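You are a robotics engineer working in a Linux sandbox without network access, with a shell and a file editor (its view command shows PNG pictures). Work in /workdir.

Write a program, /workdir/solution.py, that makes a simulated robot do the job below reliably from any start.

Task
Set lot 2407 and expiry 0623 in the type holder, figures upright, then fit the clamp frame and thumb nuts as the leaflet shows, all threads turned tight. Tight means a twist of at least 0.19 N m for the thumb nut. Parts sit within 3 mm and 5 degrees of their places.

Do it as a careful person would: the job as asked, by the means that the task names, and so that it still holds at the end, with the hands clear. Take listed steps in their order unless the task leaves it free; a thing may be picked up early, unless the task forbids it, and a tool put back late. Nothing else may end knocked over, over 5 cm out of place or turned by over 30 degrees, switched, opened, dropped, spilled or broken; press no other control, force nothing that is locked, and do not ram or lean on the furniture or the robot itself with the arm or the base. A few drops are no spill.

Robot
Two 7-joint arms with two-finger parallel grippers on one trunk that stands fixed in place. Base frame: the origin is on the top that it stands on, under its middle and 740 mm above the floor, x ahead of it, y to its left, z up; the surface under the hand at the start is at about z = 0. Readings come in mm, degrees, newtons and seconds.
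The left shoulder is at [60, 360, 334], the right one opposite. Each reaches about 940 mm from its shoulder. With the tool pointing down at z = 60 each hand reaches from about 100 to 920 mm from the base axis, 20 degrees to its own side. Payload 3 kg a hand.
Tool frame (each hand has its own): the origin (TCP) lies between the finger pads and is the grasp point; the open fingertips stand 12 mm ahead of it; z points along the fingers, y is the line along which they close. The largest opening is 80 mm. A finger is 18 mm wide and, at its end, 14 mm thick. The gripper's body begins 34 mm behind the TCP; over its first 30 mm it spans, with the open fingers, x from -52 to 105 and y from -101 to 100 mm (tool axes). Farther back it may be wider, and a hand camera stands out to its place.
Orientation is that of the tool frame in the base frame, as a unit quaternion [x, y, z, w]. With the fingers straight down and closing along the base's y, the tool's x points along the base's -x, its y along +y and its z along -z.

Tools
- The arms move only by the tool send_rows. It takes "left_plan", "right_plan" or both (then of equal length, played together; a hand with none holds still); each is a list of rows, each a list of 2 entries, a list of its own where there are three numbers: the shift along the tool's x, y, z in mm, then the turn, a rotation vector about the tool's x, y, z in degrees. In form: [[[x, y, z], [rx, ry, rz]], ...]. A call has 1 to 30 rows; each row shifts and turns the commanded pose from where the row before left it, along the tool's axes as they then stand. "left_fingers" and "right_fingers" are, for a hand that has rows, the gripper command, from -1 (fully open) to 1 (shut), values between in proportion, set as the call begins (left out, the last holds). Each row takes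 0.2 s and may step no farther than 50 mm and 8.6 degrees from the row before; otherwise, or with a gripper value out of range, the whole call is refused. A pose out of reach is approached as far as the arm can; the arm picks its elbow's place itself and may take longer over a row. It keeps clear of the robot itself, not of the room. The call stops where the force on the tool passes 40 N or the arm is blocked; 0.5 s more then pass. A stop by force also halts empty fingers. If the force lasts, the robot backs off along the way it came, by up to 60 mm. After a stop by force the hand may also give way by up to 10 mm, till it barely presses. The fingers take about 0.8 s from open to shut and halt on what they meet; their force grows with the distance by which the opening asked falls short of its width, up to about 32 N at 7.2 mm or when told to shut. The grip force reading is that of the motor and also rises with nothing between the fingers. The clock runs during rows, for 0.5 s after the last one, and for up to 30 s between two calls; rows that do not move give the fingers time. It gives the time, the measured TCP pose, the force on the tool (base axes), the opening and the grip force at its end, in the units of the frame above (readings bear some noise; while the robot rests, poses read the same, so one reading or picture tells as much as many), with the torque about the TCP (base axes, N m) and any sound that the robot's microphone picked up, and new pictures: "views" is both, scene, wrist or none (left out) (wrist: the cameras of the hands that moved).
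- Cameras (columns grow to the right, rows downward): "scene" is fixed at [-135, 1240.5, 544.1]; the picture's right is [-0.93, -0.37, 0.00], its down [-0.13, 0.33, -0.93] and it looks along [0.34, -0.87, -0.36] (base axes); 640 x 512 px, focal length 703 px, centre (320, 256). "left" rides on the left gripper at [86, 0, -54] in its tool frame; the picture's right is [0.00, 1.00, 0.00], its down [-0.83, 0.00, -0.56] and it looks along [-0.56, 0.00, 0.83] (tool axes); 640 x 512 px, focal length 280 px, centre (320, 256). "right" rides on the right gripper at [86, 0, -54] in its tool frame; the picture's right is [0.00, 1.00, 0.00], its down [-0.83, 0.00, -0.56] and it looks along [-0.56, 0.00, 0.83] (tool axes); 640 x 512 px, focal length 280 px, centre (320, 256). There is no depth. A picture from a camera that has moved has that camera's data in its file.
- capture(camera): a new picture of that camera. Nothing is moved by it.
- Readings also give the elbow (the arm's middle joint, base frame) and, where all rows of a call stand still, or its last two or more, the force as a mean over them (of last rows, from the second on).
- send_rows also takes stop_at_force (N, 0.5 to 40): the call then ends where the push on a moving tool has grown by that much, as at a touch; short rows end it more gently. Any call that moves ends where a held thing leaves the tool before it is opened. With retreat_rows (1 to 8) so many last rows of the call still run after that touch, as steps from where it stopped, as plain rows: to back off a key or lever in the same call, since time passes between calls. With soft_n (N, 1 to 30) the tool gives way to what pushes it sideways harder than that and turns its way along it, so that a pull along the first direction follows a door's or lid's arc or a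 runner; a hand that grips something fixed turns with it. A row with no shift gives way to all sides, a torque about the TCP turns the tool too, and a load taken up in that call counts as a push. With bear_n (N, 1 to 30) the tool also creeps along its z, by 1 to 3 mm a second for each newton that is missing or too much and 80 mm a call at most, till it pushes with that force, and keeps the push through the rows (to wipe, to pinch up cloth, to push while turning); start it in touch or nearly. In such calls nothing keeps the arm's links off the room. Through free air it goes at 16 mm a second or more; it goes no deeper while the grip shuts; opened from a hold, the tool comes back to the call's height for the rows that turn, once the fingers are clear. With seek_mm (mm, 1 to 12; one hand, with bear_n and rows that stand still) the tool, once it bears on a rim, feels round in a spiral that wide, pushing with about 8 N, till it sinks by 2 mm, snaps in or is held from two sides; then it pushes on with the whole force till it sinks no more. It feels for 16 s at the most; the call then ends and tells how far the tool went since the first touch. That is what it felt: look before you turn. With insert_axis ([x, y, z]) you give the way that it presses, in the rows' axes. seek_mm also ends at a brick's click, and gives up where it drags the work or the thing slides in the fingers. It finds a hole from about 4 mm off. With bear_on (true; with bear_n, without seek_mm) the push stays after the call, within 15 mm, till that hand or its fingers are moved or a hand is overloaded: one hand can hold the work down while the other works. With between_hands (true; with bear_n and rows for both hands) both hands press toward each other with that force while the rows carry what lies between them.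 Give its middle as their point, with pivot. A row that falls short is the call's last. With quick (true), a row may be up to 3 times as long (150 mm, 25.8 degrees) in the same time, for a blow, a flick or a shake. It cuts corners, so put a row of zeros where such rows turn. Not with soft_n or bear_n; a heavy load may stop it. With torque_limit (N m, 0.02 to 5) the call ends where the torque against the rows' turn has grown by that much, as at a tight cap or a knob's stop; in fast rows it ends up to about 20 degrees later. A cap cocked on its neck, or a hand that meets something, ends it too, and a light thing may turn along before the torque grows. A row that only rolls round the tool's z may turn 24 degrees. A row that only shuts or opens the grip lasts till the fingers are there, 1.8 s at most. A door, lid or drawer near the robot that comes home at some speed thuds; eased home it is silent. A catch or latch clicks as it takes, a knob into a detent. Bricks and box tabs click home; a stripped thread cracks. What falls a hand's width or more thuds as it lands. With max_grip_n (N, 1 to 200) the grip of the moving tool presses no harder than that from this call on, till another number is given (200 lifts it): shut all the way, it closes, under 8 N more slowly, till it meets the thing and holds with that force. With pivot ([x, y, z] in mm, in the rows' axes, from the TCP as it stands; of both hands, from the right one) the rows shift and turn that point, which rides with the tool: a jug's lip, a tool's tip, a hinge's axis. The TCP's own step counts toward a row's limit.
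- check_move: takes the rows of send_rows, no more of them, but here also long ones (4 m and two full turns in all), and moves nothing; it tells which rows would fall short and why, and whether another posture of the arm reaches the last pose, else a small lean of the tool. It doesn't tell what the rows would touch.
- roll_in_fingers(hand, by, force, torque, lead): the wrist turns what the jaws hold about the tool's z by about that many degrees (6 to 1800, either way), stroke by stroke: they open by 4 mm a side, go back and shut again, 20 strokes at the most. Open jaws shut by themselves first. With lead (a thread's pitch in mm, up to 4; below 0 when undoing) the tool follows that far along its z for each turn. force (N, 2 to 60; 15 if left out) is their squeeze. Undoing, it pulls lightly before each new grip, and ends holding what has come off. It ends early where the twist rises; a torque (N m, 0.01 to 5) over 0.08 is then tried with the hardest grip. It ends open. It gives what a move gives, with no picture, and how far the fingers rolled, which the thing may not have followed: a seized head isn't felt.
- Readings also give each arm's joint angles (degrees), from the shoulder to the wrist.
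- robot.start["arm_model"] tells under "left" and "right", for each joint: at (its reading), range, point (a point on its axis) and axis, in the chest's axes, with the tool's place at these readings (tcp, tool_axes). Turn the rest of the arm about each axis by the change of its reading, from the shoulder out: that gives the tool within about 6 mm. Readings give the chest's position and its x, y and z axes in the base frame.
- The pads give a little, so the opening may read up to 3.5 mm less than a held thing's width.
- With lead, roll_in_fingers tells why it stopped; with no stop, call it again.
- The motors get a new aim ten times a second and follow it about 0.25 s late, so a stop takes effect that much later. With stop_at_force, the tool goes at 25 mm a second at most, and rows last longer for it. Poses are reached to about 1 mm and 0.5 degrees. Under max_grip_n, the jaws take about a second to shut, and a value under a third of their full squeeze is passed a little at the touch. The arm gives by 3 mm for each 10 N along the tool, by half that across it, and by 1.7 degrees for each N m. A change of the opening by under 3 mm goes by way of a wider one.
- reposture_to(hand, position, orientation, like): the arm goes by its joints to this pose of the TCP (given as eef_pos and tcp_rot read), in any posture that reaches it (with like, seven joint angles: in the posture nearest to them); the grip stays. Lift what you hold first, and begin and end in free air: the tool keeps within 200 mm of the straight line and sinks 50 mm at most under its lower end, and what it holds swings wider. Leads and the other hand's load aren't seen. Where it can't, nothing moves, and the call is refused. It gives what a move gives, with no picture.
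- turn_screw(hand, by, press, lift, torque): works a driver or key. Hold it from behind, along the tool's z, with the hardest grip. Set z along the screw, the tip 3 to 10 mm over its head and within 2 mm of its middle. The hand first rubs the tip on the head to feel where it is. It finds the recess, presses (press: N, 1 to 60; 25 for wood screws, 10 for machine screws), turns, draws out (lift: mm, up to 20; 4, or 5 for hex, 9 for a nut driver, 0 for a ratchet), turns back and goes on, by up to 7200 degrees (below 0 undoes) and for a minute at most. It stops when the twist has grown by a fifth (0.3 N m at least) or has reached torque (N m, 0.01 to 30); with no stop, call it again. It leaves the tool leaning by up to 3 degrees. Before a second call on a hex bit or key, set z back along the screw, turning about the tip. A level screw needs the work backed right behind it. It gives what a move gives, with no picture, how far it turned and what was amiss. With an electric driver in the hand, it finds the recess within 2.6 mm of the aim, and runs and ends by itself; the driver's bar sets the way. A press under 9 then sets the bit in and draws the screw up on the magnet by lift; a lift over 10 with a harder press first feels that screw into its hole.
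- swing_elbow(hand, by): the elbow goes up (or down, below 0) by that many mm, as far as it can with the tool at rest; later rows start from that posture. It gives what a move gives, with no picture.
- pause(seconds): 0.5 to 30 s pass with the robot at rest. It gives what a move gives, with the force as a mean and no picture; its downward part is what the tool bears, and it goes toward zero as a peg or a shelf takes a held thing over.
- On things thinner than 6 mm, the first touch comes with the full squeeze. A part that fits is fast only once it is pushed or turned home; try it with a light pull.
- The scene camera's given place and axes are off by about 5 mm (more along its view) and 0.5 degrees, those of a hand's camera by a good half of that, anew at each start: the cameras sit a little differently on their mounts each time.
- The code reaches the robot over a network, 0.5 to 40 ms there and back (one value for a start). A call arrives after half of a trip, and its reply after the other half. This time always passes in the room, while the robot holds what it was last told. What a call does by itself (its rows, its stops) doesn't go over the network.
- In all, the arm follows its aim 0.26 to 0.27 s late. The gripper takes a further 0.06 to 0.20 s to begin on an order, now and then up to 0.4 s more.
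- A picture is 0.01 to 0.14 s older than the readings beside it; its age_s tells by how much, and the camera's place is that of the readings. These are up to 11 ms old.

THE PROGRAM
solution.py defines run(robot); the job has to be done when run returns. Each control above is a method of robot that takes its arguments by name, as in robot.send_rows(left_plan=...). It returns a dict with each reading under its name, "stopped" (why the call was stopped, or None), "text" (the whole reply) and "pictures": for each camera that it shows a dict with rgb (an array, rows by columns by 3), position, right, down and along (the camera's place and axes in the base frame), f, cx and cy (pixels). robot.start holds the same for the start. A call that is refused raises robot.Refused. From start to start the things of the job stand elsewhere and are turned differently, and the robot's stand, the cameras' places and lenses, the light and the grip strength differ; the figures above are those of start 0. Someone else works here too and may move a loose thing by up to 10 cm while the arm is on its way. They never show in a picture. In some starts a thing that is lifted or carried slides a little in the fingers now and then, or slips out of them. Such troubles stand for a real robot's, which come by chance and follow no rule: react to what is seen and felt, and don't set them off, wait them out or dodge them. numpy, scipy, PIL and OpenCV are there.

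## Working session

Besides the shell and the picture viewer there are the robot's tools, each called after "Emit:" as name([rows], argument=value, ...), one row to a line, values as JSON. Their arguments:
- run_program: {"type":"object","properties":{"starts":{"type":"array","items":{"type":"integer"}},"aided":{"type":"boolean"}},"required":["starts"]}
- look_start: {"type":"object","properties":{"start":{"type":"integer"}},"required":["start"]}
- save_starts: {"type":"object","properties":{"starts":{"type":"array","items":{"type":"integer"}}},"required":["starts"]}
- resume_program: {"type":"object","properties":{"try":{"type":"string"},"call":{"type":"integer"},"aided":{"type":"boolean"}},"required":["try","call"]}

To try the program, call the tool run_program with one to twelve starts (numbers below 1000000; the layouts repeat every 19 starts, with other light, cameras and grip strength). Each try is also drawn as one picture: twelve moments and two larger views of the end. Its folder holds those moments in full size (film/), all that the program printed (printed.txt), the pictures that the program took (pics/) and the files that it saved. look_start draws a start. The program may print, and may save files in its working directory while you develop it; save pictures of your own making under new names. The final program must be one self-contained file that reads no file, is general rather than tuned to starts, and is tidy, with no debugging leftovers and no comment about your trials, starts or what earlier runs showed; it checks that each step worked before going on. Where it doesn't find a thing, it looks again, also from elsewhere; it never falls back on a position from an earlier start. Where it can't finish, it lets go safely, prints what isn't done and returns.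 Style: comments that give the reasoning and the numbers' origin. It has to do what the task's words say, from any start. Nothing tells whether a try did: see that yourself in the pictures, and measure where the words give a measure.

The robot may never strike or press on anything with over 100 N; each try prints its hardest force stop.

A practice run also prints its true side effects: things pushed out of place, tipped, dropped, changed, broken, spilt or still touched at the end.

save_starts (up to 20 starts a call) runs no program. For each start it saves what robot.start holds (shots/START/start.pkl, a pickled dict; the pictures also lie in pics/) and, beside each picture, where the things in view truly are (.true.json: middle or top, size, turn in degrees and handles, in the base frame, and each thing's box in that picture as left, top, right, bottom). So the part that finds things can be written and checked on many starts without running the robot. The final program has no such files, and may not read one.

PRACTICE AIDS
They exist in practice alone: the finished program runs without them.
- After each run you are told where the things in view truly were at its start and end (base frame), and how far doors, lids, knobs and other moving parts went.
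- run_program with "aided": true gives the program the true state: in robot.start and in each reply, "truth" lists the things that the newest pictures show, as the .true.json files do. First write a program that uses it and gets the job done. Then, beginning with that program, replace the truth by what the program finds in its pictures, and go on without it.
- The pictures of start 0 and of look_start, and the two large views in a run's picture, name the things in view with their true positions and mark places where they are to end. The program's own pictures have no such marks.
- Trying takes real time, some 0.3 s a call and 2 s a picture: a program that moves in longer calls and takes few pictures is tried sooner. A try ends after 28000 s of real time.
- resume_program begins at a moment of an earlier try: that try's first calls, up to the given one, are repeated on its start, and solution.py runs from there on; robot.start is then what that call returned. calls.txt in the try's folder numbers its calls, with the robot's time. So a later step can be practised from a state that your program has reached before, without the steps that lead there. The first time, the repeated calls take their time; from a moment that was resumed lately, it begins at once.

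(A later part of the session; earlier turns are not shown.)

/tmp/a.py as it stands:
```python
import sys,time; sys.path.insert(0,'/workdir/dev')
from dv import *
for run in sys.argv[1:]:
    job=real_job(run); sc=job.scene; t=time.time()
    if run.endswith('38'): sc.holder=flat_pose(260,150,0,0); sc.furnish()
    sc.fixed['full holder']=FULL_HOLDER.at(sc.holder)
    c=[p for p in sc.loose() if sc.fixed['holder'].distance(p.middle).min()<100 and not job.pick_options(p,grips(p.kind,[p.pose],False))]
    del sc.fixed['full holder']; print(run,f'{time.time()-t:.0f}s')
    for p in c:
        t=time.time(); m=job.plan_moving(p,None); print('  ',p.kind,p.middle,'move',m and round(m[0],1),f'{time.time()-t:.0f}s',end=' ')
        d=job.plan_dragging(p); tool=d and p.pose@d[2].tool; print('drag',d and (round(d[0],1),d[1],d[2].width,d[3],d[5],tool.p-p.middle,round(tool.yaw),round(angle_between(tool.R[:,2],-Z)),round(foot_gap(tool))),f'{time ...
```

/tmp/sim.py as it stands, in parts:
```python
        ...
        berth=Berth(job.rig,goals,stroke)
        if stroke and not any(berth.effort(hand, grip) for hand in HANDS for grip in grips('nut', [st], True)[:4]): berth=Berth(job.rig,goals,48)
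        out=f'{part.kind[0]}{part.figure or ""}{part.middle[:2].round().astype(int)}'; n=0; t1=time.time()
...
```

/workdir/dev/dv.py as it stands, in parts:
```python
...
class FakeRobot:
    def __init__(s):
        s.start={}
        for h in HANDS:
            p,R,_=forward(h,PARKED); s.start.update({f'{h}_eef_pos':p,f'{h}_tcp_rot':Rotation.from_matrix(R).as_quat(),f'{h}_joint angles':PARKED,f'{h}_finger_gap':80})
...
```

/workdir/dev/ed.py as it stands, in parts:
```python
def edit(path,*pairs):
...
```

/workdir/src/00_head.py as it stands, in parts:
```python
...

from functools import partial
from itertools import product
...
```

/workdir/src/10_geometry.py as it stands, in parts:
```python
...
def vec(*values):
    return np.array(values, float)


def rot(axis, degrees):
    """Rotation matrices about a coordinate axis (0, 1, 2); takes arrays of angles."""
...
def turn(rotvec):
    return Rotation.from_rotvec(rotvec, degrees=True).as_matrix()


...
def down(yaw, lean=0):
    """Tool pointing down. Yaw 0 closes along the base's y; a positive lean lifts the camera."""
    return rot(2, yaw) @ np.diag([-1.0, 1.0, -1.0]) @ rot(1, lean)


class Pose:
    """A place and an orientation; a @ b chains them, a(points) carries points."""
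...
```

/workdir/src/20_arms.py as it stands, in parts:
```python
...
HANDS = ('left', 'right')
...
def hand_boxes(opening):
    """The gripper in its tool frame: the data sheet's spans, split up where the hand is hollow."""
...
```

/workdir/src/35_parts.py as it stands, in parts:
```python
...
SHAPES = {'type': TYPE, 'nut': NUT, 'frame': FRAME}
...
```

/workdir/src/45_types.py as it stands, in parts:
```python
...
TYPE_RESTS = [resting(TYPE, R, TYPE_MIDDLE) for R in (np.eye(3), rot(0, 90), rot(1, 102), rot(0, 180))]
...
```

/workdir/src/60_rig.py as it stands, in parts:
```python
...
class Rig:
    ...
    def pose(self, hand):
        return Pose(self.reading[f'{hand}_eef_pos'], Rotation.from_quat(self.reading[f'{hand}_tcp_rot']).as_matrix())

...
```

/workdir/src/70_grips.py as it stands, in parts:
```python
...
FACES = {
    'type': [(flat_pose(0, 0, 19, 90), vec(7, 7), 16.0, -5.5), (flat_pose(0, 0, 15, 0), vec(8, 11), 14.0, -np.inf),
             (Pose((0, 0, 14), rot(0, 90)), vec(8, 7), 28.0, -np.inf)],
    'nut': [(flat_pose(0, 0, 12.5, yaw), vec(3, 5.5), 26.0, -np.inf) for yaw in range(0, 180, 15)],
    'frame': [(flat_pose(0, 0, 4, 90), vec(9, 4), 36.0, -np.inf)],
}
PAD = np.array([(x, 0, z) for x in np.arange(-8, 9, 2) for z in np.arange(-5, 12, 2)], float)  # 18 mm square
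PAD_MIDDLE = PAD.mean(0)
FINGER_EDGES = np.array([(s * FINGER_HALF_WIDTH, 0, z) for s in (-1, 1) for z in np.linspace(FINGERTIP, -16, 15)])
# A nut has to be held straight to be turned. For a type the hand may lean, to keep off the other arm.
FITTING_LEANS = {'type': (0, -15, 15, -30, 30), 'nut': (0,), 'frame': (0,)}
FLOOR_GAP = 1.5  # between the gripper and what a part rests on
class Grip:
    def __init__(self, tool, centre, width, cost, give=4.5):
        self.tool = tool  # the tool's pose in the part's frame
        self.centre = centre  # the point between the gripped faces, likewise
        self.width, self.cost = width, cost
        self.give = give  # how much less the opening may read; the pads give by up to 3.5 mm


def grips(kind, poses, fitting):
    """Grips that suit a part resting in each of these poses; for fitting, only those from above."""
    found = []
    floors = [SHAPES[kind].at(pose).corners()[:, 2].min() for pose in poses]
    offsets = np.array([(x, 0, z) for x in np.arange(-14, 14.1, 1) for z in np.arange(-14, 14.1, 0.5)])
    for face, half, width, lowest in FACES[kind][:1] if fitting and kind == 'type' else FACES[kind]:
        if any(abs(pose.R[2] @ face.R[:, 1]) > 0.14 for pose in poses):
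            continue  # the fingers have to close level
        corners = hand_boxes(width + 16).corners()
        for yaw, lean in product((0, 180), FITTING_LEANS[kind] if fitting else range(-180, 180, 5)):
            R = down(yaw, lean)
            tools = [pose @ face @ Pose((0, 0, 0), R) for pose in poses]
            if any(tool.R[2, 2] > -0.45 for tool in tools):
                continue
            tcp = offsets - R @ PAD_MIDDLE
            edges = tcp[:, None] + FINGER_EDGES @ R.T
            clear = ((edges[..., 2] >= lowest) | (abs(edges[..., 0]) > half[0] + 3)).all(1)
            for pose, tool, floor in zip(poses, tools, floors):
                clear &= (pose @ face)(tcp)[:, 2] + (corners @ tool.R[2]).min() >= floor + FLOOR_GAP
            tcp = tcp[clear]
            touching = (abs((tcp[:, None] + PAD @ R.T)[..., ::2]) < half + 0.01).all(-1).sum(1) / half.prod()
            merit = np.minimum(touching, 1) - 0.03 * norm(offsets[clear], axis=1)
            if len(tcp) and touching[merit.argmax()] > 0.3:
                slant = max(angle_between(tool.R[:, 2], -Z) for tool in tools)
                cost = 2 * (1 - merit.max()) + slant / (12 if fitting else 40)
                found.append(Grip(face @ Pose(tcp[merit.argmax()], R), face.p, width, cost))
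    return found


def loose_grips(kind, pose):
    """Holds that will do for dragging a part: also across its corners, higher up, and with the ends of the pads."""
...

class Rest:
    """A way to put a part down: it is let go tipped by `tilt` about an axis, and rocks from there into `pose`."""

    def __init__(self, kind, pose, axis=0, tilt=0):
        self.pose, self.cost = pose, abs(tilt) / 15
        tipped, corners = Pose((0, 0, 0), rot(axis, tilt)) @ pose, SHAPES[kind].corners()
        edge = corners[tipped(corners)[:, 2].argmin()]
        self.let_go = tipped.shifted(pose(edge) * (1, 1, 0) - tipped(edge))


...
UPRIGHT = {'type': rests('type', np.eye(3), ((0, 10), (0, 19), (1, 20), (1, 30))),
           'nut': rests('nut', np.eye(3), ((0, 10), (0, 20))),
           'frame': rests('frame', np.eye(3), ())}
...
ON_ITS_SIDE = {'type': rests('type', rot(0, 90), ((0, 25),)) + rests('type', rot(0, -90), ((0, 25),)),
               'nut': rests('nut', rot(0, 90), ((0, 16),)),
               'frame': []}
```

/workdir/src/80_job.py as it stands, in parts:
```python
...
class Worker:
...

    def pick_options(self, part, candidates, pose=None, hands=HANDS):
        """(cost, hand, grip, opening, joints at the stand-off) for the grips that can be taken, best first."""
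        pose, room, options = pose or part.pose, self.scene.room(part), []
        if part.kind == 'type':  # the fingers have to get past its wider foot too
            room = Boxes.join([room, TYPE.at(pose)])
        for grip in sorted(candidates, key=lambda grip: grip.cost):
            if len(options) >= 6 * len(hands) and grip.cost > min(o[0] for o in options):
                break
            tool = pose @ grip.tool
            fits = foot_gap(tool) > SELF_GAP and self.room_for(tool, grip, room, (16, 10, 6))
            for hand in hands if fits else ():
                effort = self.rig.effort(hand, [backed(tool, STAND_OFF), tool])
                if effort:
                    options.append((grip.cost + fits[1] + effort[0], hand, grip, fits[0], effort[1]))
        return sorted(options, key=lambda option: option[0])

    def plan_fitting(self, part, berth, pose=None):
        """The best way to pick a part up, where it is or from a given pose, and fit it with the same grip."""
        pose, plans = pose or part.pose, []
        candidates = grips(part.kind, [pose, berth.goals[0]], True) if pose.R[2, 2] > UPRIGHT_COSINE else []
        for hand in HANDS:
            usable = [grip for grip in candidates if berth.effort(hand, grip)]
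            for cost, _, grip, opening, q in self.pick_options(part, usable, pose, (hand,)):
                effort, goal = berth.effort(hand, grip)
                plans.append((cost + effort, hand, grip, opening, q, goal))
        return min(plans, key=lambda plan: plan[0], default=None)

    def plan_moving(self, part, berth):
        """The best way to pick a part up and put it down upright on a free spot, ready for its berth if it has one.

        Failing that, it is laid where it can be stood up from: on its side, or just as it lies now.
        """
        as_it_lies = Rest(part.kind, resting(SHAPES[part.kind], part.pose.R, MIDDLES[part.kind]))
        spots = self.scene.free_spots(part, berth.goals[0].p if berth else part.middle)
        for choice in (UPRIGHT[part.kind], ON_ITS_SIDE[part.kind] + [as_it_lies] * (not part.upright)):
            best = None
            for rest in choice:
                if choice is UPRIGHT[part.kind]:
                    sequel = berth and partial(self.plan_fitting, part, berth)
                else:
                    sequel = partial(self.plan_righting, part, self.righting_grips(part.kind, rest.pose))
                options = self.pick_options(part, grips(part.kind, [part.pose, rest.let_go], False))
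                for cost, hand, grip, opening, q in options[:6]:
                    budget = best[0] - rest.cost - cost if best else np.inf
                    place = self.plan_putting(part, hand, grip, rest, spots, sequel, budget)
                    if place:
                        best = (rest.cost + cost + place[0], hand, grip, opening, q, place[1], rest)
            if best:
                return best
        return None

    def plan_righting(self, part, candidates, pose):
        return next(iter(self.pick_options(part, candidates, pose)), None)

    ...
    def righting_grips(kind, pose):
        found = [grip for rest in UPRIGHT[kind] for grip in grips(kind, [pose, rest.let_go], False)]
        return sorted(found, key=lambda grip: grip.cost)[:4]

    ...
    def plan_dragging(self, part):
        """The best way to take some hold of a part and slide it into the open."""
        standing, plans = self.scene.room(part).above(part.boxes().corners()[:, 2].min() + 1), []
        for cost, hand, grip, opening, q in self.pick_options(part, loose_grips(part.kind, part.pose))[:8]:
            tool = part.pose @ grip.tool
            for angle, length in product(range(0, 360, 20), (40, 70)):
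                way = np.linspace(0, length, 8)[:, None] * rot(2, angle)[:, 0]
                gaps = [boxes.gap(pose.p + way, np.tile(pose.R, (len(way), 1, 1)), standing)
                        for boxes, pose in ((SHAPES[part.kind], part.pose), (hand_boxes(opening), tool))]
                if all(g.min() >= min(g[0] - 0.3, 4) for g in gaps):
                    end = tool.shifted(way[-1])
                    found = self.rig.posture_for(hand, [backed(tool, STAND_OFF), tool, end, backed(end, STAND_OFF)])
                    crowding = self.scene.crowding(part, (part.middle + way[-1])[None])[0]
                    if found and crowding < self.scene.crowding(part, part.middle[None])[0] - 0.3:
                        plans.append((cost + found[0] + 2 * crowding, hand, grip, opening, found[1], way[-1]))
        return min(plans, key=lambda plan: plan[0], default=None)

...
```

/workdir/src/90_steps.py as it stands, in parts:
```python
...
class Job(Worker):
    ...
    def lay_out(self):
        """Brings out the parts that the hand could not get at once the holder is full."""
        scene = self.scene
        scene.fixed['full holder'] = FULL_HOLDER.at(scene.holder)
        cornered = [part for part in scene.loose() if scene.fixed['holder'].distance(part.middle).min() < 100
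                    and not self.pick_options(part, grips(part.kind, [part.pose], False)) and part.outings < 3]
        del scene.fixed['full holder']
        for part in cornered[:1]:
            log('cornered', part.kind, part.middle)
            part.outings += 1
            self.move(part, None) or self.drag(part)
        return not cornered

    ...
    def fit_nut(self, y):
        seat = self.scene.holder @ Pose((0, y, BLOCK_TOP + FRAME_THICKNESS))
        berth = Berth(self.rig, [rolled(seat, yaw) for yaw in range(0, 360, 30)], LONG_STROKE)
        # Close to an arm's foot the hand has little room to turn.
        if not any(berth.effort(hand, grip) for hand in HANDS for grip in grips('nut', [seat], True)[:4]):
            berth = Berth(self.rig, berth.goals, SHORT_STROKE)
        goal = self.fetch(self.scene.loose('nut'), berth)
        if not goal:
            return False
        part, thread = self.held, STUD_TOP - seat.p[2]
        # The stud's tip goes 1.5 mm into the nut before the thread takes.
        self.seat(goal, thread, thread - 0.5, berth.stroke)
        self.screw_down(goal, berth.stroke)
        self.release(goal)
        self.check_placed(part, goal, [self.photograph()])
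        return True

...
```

```bash
cd /workdir && cat > /tmp/old.py <<'E'
import sys,time; sys.path.insert(0,'/workdir/dev')
from dv import *
for kind in SHAPES:
    t=time.time(); G=grips(kind,[Pose((0,0,0))],sys.argv[1]=='old' or 'fitting'); print(kind,[(g.tool.p.round(1).tolist(),round(g.cost,2)) for g in G[:5]])
for rest in TYPE_RESTS[1:]:
    t=time.time(); print([len(grips('type',[rest,r.let_go],False if sys.argv[1]=='old' else 'moving')) for r in UPRIGHT['type']+ON_ITS_SIDE['type']],round(time.time()-t,1))
E
python /tmp/old.py old; python - <<'E'
import sys; sys.path.insert(0,'/workdir/dev')
from ed import edit
edit('00_head.py',("from functools import partial","from functools import lru_cache, partial"))
edit('70_grips.py',
("vec(3, 5.5), 26.0","vec(0.5, 5.5), 26.0"),
(("PAD = np.array(","FINGER_EDGES"),"PAD_MIDDLE, PAD_HALF = vec(0, 0, 3), 8.0  # the pads are 18 mm square; their outermost millimetre is not relied on\n"),
(("def grips(kind","class Rest"),'''def grips(kind, poses, purpose):
    """Grips that suit a part resting in each of these poses, for 'fitting', 'moving' or 'dragging' it."""
    return grips_by_gravity(kind, tuple(tuple(pose.R[2].round(3)) for pose in poses), purpose)


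@lru_cache(maxsize=None)
def grips_by_gravity(kind, ups, purpose):
    """All that counts of a pose is which way is up in the part's own frame."""
    ups, found = np.array(ups), []
    floors = (SHAPES[kind].corners() @ ups.T).min(0)
    offsets = np.array([(x, 0, z) for x in np.arange(-14, 14.1, 1) for z in np.arange(-14, 14.1, 0.5)])
    # To drag a part, a hold off the middle of its faces or across its corners will do.
    biases = [0 * X] + [size * rot(1, a)[0] for size in (0.1, 0.3) for a in range(0, 360, 60)] * (purpose == 'dragging')
    turns = range(-45, 46, 15) if (kind, purpose) == ('type', 'dragging') else (0,)
    for face, half, width, lowest in FACES[kind][:1] if (kind, purpose) == ('type', 'fitting') else FACES[kind]:
        up, corners = ups @ face.R, hand_boxes(width + 16).corners()
        spots = np.array(list(product(np.linspace(-1, 1, 7), (0,), np.linspace(-1, 1, 7)))) * (half[0], 0, half[1])
        for yaw, lean in product((0, 180), FITTING_LEANS[kind] if purpose == 'fitting' else range(-180, 180, 5)):
            R = down(yaw, lean)
            slant = np.degrees(np.arccos(np.clip(-up @ R[:, 2], -1, 1))).max()
            if slant > 63 or abs(up[:, 1]).max() > 0.14:
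                continue  # the hand comes from above, and the fingers close level
            tcp = offsets - R @ PAD_MIDDLE
            edges = tcp[:, None] + FINGER_EDGES @ R.T
            covered = (abs(spots @ R - (offsets @ R)[:, None]) < PAD_HALF).all(-1).mean(1)
            good = ((covered > 0.25) & ((edges[..., 2] >= lowest) | (abs(edges[..., 0]) > half[0] + 3)).all(1)
                    & (face(tcp) @ ups.T + (corners @ R.T @ up.T).min(0) >= floors + FLOOR_GAP).all(1))
            merit = np.where(good, np.minimum(covered / 0.7, 1) - 0.03 * norm(offsets, axis=1), -np.inf)
            for i, askew in product({(merit + offsets @ bias).argmax() for bias in biases if good.any()}, turns):
                cost = 2 * (1 - merit[i]) + slant / (12 if purpose == 'fitting' else 40) + abs(askew) / 15
                tool = Pose(face.p, turn(askew * ups[0]) @ face.R) @ Pose(tcp[i], R)
                found.append(Grip(tool, face.p, width + 0.2 * abs(askew), cost, 4.5 + 0.25 * abs(askew)))
    return sorted(found, key=lambda grip: grip.cost)


'''),
("    def __init__(self, tool, centre, width, cost, give=4.5):","    def __init__(self, tool, centre, width, cost, give):"))
edit('80_job.py',
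("grips(part.kind, [pose, berth.goals[0]], True)","grips(part.kind, [pose, berth.goals[0]], 'fitting')"),
("grips(part.kind, [part.pose, rest.let_go], False)","grips(part.kind, [part.pose, rest.let_go], 'moving')"),
("grips(kind, [pose, rest.let_go], False)","grips(kind, [pose, rest.let_go], 'moving')"),
("loose_grips(part.kind, part.pose)","grips(part.kind, [part.pose], 'dragging')"),
("def pick_options(self, part, candidates, pose=None, hands=HANDS):","def pick_options(self, part, candidates, pose=None, hands=HANDS, enough=6):"),
("        for grip in sorted(candidates, key=lambda grip: grip.cost):\n            if len(options) >= 6 * len(hands) and grip.cost > min(o[0] for o in options):",
 "        for grip in candidates:\n            if len(options) >= enough and grip.cost > min(o[0] for o in options) - 1:"),
("self.pick_options(part, usable, pose, (hand,))","self.pick_options(part, usable, pose, (hand,), 4)"),
("self.pick_options(part, candidates, pose)), None)","self.pick_options(part, candidates, pose, enough=1)), None)"),
)
edit('90_steps.py',
("not self.pick_options(part, grips(part.kind, [part.pose], False)) and","not self.pick_options(part, grips(part.kind, [part.pose], 'moving'), enough=1) and"),
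("grips('nut', [seat], True)[:4]","grips('nut', [seat], 'fitting')"))
E
sed -i "s/grips(p.kind,\[p.pose\],False))/grips(p.kind,[p.pose],'moving'),enough=1)/" /tmp/a.py; sed -i "s/grips('nut', \[st\], True)\[:4\]/grips('nut',[st],'fitting')/" /tmp/sim.py
python /tmp/old.py new; (python /tmp/a.py 023_start44 023_start38 023_start48 023_start49 > /tmp/o1 & python /tmp/a.py 023_start50 023_start51 023_start53 023_start55 022_start22 022_start37 > /tmp/o2; wait; cat /tmp/o1 /tmp/o2)
```

```text
type [([-0.0, -1.0, 25.5], np.float64(0.26)), ([-0.0, -4.8, 22.9], np.float64(1.7)), ([0.0, 4.8, 22.9], np.float64(1.7)), ([-0.0, -8.5, 21.1], np.float64(3.53)), ([0.0, 8.5, 21.1], np.float64(3.53))]
nut [([0.0, 0.0, 15.0], np.float64(0.03)), ([0.0, 0.0, 15.0], np.float64(0.03)), ([0.0, 0.0, 15.0], np.float64(0.03)), ([0.0, 0.0, 15.0], np.float64(0.03)), ([0.0, 0.0, 15.0], np.float64(0.03))]
frame [([0.0, 0.0, 13.5], np.float64(0.89)), ([0.0, 0.0, 13.5], np.float64(0.89))]
[4, 0, 8, 0, 12, 0, 0, 0, 0, 71, 30, 24, 0, 0, 0] 0.6
[0, 0, 0, 0, 0, 0, 7, 0, 11, 0, 0, 0, 0, 0, 0] 0.1
[0, 0, 0, 0, 0, 0, 0, 0, 0, 0, 0, 0, 0, 0, 0] 0.2
type [([0.0, 0.0, 25.5], np.float64(0.21)), ([0.0, 0.0, 25.5], np.float64(0.21)), ([-0.0, -4.8, 22.9], np.float64(1.51)), ([0.0, 4.8, 22.9], np.float64(1.51)), ([0.0, 4.8, 22.9], np.float64(1.51))]
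nut [([0.0, 0.0, 15.5], np.float64(0.0)), ([0.0, 0.0, 15.5], np.float64(0.0)), ([0.0, 0.0, 15.5], np.float64(0.0)), ([0.0, 0.0, 15.5], np.float64(0.0)), ([0.0, 0.0, 15.5], np.float64(0.0))]
frame [([-0.0, -2.0, 13.5], np.float64(0.66)), ([-0.0, -2.0, 13.5], np.float64(0.66))]
[3, 0, 7, 0, 11, 0, 0, 0, 0, 70, 29, 24, 0, 0, 0] 1.4
[0, 0, 0, 0, 0, 0, 7, 0, 11, 0, 0, 0, 0, 0, 0] 0.5
[0, 0, 0, 0, 0, 0, 0, 0, 0, 0, 0, 0, 0, 0, 0] 0.6
023_start44 7s
   type [267.76 -60.13   6.9 ] move 6.9 7s drag None 13s
   nut [ 128.07 -257.58   12.  ] move None 9s drag (np.float64(18.3), 'left', 26.0, 42.0, array([-35.  ,  60.62,   0.  ]), array([ 0.45,  1.66, 15.96]), 75, 35, 31) 21s
023_start38 1s
   type [230.53 216.36  21.  ] move 1.9 6s drag (np.float64(8.7), 'right', 16.0, 32.0, array([-65.78, -23.94,   0.  ]), array([-0. , -0. , 12.5]), 177, 0, 67) 12s
   type [226.64 260.37  21.  ] move None 2s drag (np.float64(12.3), 'right', 17.0, 33.0, array([-53.62, -45.  ,   0.  ]), array([-8.7 ,  4.93,  5.  ]), -30, 0, 56) 7s
023_start48 3s
   type [306.55  30.81   6.9 ] move None 1s drag (np.float64(7.2), 'right', 28.0, 44.0, array([ 35.  , -60.62,   0.  ]), array([ 2.21, -0.35,  8.5 ]), -162, 0, 234) 8s
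023_start49 2s
023_start50 10s
023_start51 12s
023_start53 1s
023_start55 9s
022_start22 5s
022_start37 3s
```

```bash
cd /workdir; ls; wc -l src/*.py dev/*.py; cat build.sh; ls runs | tail -20
```

```text
build.sh
dev
pics
runs
shots
show_truth.py
solution.py
src
start0
    13 src/00_head.py
   163 src/10_geometry.py
   140 src/20_arms.py
    79 src/30_view.py
    47 src/35_parts.py
   166 src/40_finding.py
   170 src/45_types.py
    41 src/48_nuts.py
   250 src/50_scene.py
   306 src/60_rig.py
    89 src/70_grips.py
   370 src/80_job.py
   294 src/90_steps.py
    29 dev/calib.py
    21 dev/cmp.py
   286 dev/core.py
    37 dev/debug.py
    65 dev/dv.py
    10 dev/ed.py
    12 dev/exp1.py
    16 dev/exp2.py
    60 dev/exp3.py
    48 dev/fit_holder.py
    15 dev/full.py
    50 dev/gather.py
    26 dev/layouts.py
    40 dev/lib0.py
    41 dev/meas.py
    11 dev/mont.py
    17 dev/probe.py
     8 dev/survey.py
    18 dev/vis0.py
  2938 total
#!/bin/bash
cd /workdir; if [ -n "$1" ]; then cat src/*.py dev/debug.py dev/$1.py > solution.py; else cat src/*.py > solution.py; fi; python -c "compile(open('solution.py').read(),'s','exec')"
019_start2
020_start1
021_start1
022_start22
022_start25
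022_start29
022_start30
022_start31
022_start34
022_start36
022_start37
023_start38
023_start44
023_start48
023_start49
023_start50
023_start51
023_start53
023_start55
024_start44
```

```bash
cd /workdir; cat src/00_head.py src/10_geometry.py src/20_arms.py
```

```text
"""Set lot 2407 and expiry 0623 in the type holder, fit the clamp frame and tighten the thumb nuts."""

from functools import lru_cache, partial
from itertools import product

import cv2
import numpy as np
from numpy.linalg import norm
from scipy import ndimage
from scipy.spatial.transform import Rotation

CODE = '2407' + '0623'

# ---------------------------------------------------------------------------
# Geometry. Millimetres and degrees, in the base frame unless said otherwise.
# ---------------------------------------------------------------------------

X, Y, Z = np.eye(3)


def vec(*values):
    return np.array(values, float)


def rot(axis, degrees):
    """Rotation matrices about a coordinate axis (0, 1, 2); takes arrays of angles."""
    a = np.radians(np.asarray(degrees, float))
    i, j, k = axis, (axis + 1) % 3, (axis + 2) % 3
    R = np.zeros(a.shape + (3, 3))
    R[..., i, i] = 1
    R[..., j, j] = R[..., k, k] = np.cos(a)
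    R[..., k, j] = np.sin(a)
    R[..., j, k] = -np.sin(a)
    return R


def turn(rotvec):
    return Rotation.from_rotvec(rotvec, degrees=True).as_matrix()


def rotvec(R):
    return Rotation.from_matrix(R).as_rotvec(degrees=True)


def apply(R, v):
    return (R @ np.asarray(v, float)[..., None])[..., 0]


def flip(R):
    return np.swapaxes(R, -1, -2)


def wrap(degrees):
    return (degrees + 180) % 360 - 180


def unit(v):
    return v / np.maximum(norm(v, axis=-1, keepdims=True), 1e-9)


def heading(v):
    return np.degrees(np.arctan2(v[1], v[0]))


def angle_between(a, b):
    return np.degrees(np.arccos(np.clip(unit(a) @ unit(b), -1, 1)))


def down(yaw, lean=0):
    """Tool pointing down. Yaw 0 closes along the base's y; a positive lean lifts the camera."""
    return rot(2, yaw) @ np.diag([-1.0, 1.0, -1.0]) @ rot(1, lean)


class Pose:
    """A place and an orientation; a @ b chains them, a(points) carries points."""

    def __init__(self, p, R=None):
        self.p = np.array(p, float)
        self.R = np.eye(3) if R is None else np.array(R, float)

    def __matmul__(self, other):
        return Pose(self(other.p), self.R @ other.R)

    def __call__(self, points):
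        return np.asarray(points, float) @ self.R.T + self.p

    def inverse(self):
        return Pose(-self.R.T @ self.p, self.R.T)

    def shifted(self, by):
        return Pose(self.p + by, self.R)

    def nudged(self, step):
        """Shifted by step[:3] and turned about its own origin by step[3:], in base axes."""
        return Pose(self.p + step[:3], turn(step[3:]) @ self.R)

    @property
    def yaw(self):
        return heading(self.R[:, 0])


def flat_pose(x, y, z, yaw):
    return Pose((x, y, z), rot(2, yaw))


class Boxes:
    """A set of oriented boxes: centres c, axes R and half sizes h."""

    def __init__(self, c, R, h):
        self.c, self.R, self.h = c, R, h

    @staticmethod
    def spanning(*spans):
        """From rows of (x0, x1, y0, y1, z0, z1)."""
        s = np.array(spans, float).reshape(-1, 3, 2)
        return Boxes(s.mean(2), np.tile(np.eye(3), (len(s), 1, 1)), abs(s[..., 1] - s[..., 0]) / 2)

    @staticmethod
    def join(sets):
        return Boxes(*(np.concatenate([getattr(b, k) for b in sets]) for k in 'cRh'))

    def at(self, pose):
        return Boxes(pose(self.c), pose.R @ self.R, self.h)

    def corners(self):
        signs = np.array(list(product((-1, 1), repeat=3)))
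        return (self.c[:, None] + (signs * self.h[:, None]) @ flip(self.R)).reshape(-1, 3)

    def distance(self, points):
        """Signed distance of points (..., 3) to each box: (..., boxes)."""
        d = abs(np.einsum('...bi,bij->...bj', points[..., None, :] - self.c, self.R)) - self.h
        return norm(np.maximum(d, 0), axis=-1) + np.minimum(d.max(-1), 0)

    def gap(self, p, R, other, reach=40.0):
        """Least gap, up to reach, between `other` and these boxes carried to each of n poses.

        The widest of the 15 separating axes of two boxes never overstates their distance.
        """
        c = p[:, None] + self.c @ flip(R)
        n, a, b = np.nonzero(other.distance(c) - norm(self.h, axis=1)[:, None] < reach)
        A, B = flip(R[n] @ self.R[a]), flip(other.R[b])
        axes = np.concatenate([A, B, np.cross(A[:, :, None], B[:, None]).reshape(-1, 9, 3)], 1)
        length = norm(axes, axis=-1)
        apart = (abs(apply(axes, c[n, a] - other.c[b])) - apply(abs(axes @ flip(A)), self.h[a])
                 - apply(abs(axes @ flip(B)), other.h[b]))
        apart = np.where(length > 1e-3, apart / np.maximum(length, 1e-3), -np.inf)
        least = np.full(len(p), reach)
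        np.minimum.at(least, n, apart.max(1, initial=-np.inf))
        return least

    def only(self, keep):
        return Boxes(self.c[keep], self.R[keep], self.h[keep])

    def near(self, point, reach):
        return self.only(self.distance(point) < reach)

    def above(self, z):
        return self.only(self.corners().reshape(-1, 8, 3)[..., 2].max(1) > z)

    def grown(self, by):
        return Boxes(self.c, self.R, self.h + by)

    def depth(self, start, directions):
        """How many times its direction each ray from one point goes before it meets a box."""
        o = np.einsum('bi,bij->bj', start - self.c, self.R)
        d = np.einsum('ni,bij->nbj', directions, self.R)
        d = np.where(abs(d) < 1e-9, 1e-9, d)
        t0, t1 = (-self.h - o) / d, (self.h - o) / d
        enter, leave = np.minimum(t0, t1).max(-1), np.maximum(t0, t1).min(-1)
        return np.where((enter < leave) & (leave > 0), enter, np.inf).min(1, initial=np.inf)

    def blocks(self, start, ends):
        """Whether the sight lines from one point to each of `ends` pass through any box."""
        return self.depth(start, ends - start) < 1


# ---------------------------------------------------------------------------
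# The arms: kinematics and what they take up.
# ---------------------------------------------------------------------------

HANDS = ('left', 'right')
SIDE = {'left': 1.0, 'right': -1.0}

# Link lengths and joint ranges are those of robot.start["arm_model"]. They are written for the
# right arm; in its joint readings the left arm is the mirror image.
SHOULDER = vec(60, -360, 334)
UPPER_ARM, FOREARM, WRIST_TO_TCP = vec(82.5, 0, 316), vec(-82.5, 0, 384), vec(-88, 0, 207)
JOINT_LOW = vec(-164, -99, -164, 6, -164, -33, -209)
JOINT_HIGH = vec(164, 99, 164, 174, 164, 179, 119)
# Leaning back with the hand 600 mm up, an idle arm leaves the whole table to the other one.
PARKED = vec(20, -42, 0, 118, 0, 84, 20)
RAISED = vec(30, -27, 0, 147, 0, 60, 30)  # pointing down from 330 mm over the table

FINGERTIP = 12.0  # the fingertips stand this far ahead of the TCP
FINGER_HALF_WIDTH = 9.0
OPEN = 80.0

# The camera mast between the arms, as balls (centre, radius). These and the balls round the links
# are sized by where check_move halts, which is 30 mm short of the robot's own body.
MAST = [((-10, 0, 30), 32), ((-20, 0, 70), 28)] + [((-62, 0, z), 24) for z in range(110, 1100, 40)]
SELF_GAP, SELF_GAP_SURE, SELF_GAP_EASY = 26.0, 36.0, 55.0  # between the first two, it may halt


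def mirror(hand):
    return np.diag([1.0, -SIDE[hand], 1.0])


def hand_boxes(opening):
    """The gripper in its tool frame: the data sheet's spans, split up where the hand is hollow."""
    spans = [(-32, 32, -101, 101, -100, -34),  # palm
             (-52, -32, -101, 101, -70, -41),  # its back
             (72, 88, -18, 18, -80, -46),  # camera, in two steps as it sits aslant
             (72, 105, -18, 18, -80, -55),
             (32, 80, -12, 12, -100, -58),  # camera stalk
             (-46, 46, -46, 46, -150, -100)]  # flange
    for s in (-1, 1):
        inner = s * opening / 2
        spans += [(-9, 9, inner, inner + 14 * s, -2, FINGERTIP),
                  (-10, 10, inner, inner + 20 * s, -16, -2),
                  (-11, 11, inner, inner + 27 * s, -34, -16)]
    return Boxes.spanning(*spans)


# Balls round the links: (link, centre in that link's frame, radius), from the base to the gripper.
LINK_BALLS = ([(0, (0, 0, -284), 79), (0, (-80, 0, -290), 85)]
              + [(0, (0, 0, z), 69) for z in (-234, -190, -140, -90)]
              + [(1, (0, y, 0), 68) for y in (-65, 0, 65)]
              + [(2, c, 64) for c in ((0, 0, 110), (0, 0, 190), (30, 0, 270))]
              + [(3, (0, y, 0), 62) for y in (-55, 55)]
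              + [(3, (-82.5, 0, z), 62) for z in (90, 160)]
              + [(4, (0, 0, -140), 68), (4, (0, 0, -70), 72), (4, (0, 0, 0), 72)]
              + [(4, (0, 70, -80), 42), (4, (0, 82, 0), 44)]  # the wrist is held from one side
              + [(5, (-88, 0, -10), 46), (5, (-88, 0, 50), 55)]
              + [(6, (-9, 0, -60), 44), (6, (0, -75, -61), 31), (6, (0, 75, -61), 31),
                 (6, (90, 0, -62), 21), (6, (0, 0, -20), 26)])
BALL_LINKS, BALL_CENTRES, BALL_RADII = (np.array(column) for column in zip(*LINK_BALLS))


def forward(hand, q):
    """TCP places, tool orientations and link ball centres for joint readings (..., 7)."""
    R1 = rot(2, q[..., 0])
    R2 = R1 @ rot(1, q[..., 1]) @ rot(2, q[..., 2])
    elbow = SHOULDER + apply(R2, UPPER_ARM)
    R3 = R2 @ rot(1, q[..., 3])
    wrist = elbow + apply(R3, FOREARM)
    R4 = R3 @ rot(2, q[..., 4])
    R5 = R4 @ rot(1, q[..., 5])
    tcp, R6 = wrist + apply(R5, WRIST_TO_TCP), R5 @ rot(2, q[..., 6])
    links = [(SHOULDER, np.broadcast_to(np.eye(3), R1.shape)), (SHOULDER, R1), (SHOULDER, R2),
             (elbow, R3), (wrist, R4), (wrist, R5), (tcp, R6)]
    M = mirror(hand)  # the links themselves are alike on both arms, so they are mirrored twice
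    balls = np.stack([links[k][0] + apply(links[k][1], M @ c) for k, c, _ in LINK_BALLS], -2)
    return tcp @ M, M @ R6 @ M, balls @ M


def postures(hand, pose):
    """The joint readings that reach a tool pose, in closed form for every 2 degrees of joint 7."""
    M = mirror(hand)
    j7 = np.arange(JOINT_LOW[6] + 2, JOINT_HIGH[6] - 1, 2)
    R5 = M @ pose.R @ M @ rot(2, -j7)
    reach = M @ pose.p - apply(R5, WRIST_TO_TCP) - SHOULDER
    # The distance from shoulder to wrist fixes the elbow's bend.
    cosine = ((reach ** 2).sum(1) - UPPER_ARM @ UPPER_ARM - FOREARM @ FOREARM) / (2 * norm(UPPER_ARM) * norm(FOREARM))
    j4 = np.degrees(np.arccos(np.clip(cosine, -1, 1))) + angle_between(UPPER_ARM, FOREARM)
    # The same line, seen from the forearm and from the wrist, fixes joints 5 and 6.
    seen3, seen5 = apply(rot(1, -j4), UPPER_ARM) + FOREARM, apply(flip(R5), reach)
    ratio = seen3[:, 2] / np.hypot(seen5[:, 0], seen5[:, 2])
    found = []
    for branch in (-1, 1):
        j6 = wrap(np.degrees(branch * np.arccos(np.clip(ratio, -1, 1)) - np.arctan2(seen5[:, 0], seen5[:, 2])))
        j5 = wrap(heading(seen3.T) - heading(apply(rot(1, j6), seen5).T))
        R2 = R5 @ rot(1, -j6) @ rot(2, -j5) @ rot(1, -j4)
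        for s in (-1, 1):
            j1, j3 = heading(s * R2[:, :2, 2].T), heading((-s * R2[:, 2, 0], s * R2[:, 2, 1]))
            j2 = s * np.degrees(np.arccos(np.clip(R2[:, 2, 2], -1, 1)))
            found.append(np.stack([j1, j2, j3, j4, j5, j6, j7], 1)[(abs(cosine) < 1) & (abs(ratio) < 1)])
    q = np.concatenate(found)
    return q[((q > JOINT_LOW + 2) & (q < JOINT_HIGH - 2)).all(1)]


def strain(q):
    """How awkward postures are: near a joint's end, nearly stretched, or swung far round."""
    room = np.minimum(q - JOINT_LOW, JOINT_HIGH - q) / vec(25, 25, 25, 10, 25, 20, 20)
    return (3 * (np.maximum(1 - room, 0) ** 2).sum(-1) + (np.maximum(55 - q[..., 3], 0) / 15) ** 2
            + 0.5 * ((q[..., [0, 2, 4]] / 100) ** 2).sum(-1))


def self_gap(hand, q, other_q):
    """Least gap of an arm, in n postures, to its own lower links, the mast and the other arm."""
    balls = forward(hand, q)[2]
    fixed = np.vstack([forward(other_hand(hand), other_q)[2], [c for c, _ in MAST]])
    fixed_radii = np.concatenate([BALL_RADII, [r for _, r in MAST]])
    moving, wrist, lower = BALL_LINKS >= 2, BALL_LINKS >= 4, BALL_LINKS <= 2
    to_others = norm(balls[:, moving, None] - fixed, axis=-1) - BALL_RADII[moving, None] - fixed_radii
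    to_itself = norm(balls[:, wrist, None] - balls[:, None, lower], axis=-1) - BALL_RADII[wrist, None] - BALL_RADII[lower]
    return np.minimum(to_others.min((1, 2)), to_itself.min((1, 2)))


def foot_gap(pose):
    """Least gap of a gripper to the arms' fixed feet; a quick first test of a tool pose."""
    gripper, foot = BALL_LINKS == 6, BALL_LINKS == 0
    balls = pose(BALL_CENTRES[gripper])
    balls[:, 1] = -abs(balls[:, 1])
    return (norm(balls[:, None] - SHOULDER - BALL_CENTRES[foot], axis=-1) - BALL_RADII[gripper, None] - BALL_RADII[foot]).min()


def link_gap(hand, q, room):
    """Least gap of an arm's moving links, without the gripper, to the things in the room."""
    arm = (BALL_LINKS >= 2) & (BALL_LINKS <= 5)
    return (room.distance(forward(hand, q)[2][:, arm]).min(-1) - BALL_RADII[arm]).min(1)


def other_hand(hand):
    return 'left' if hand == 'right' else 'right'
```

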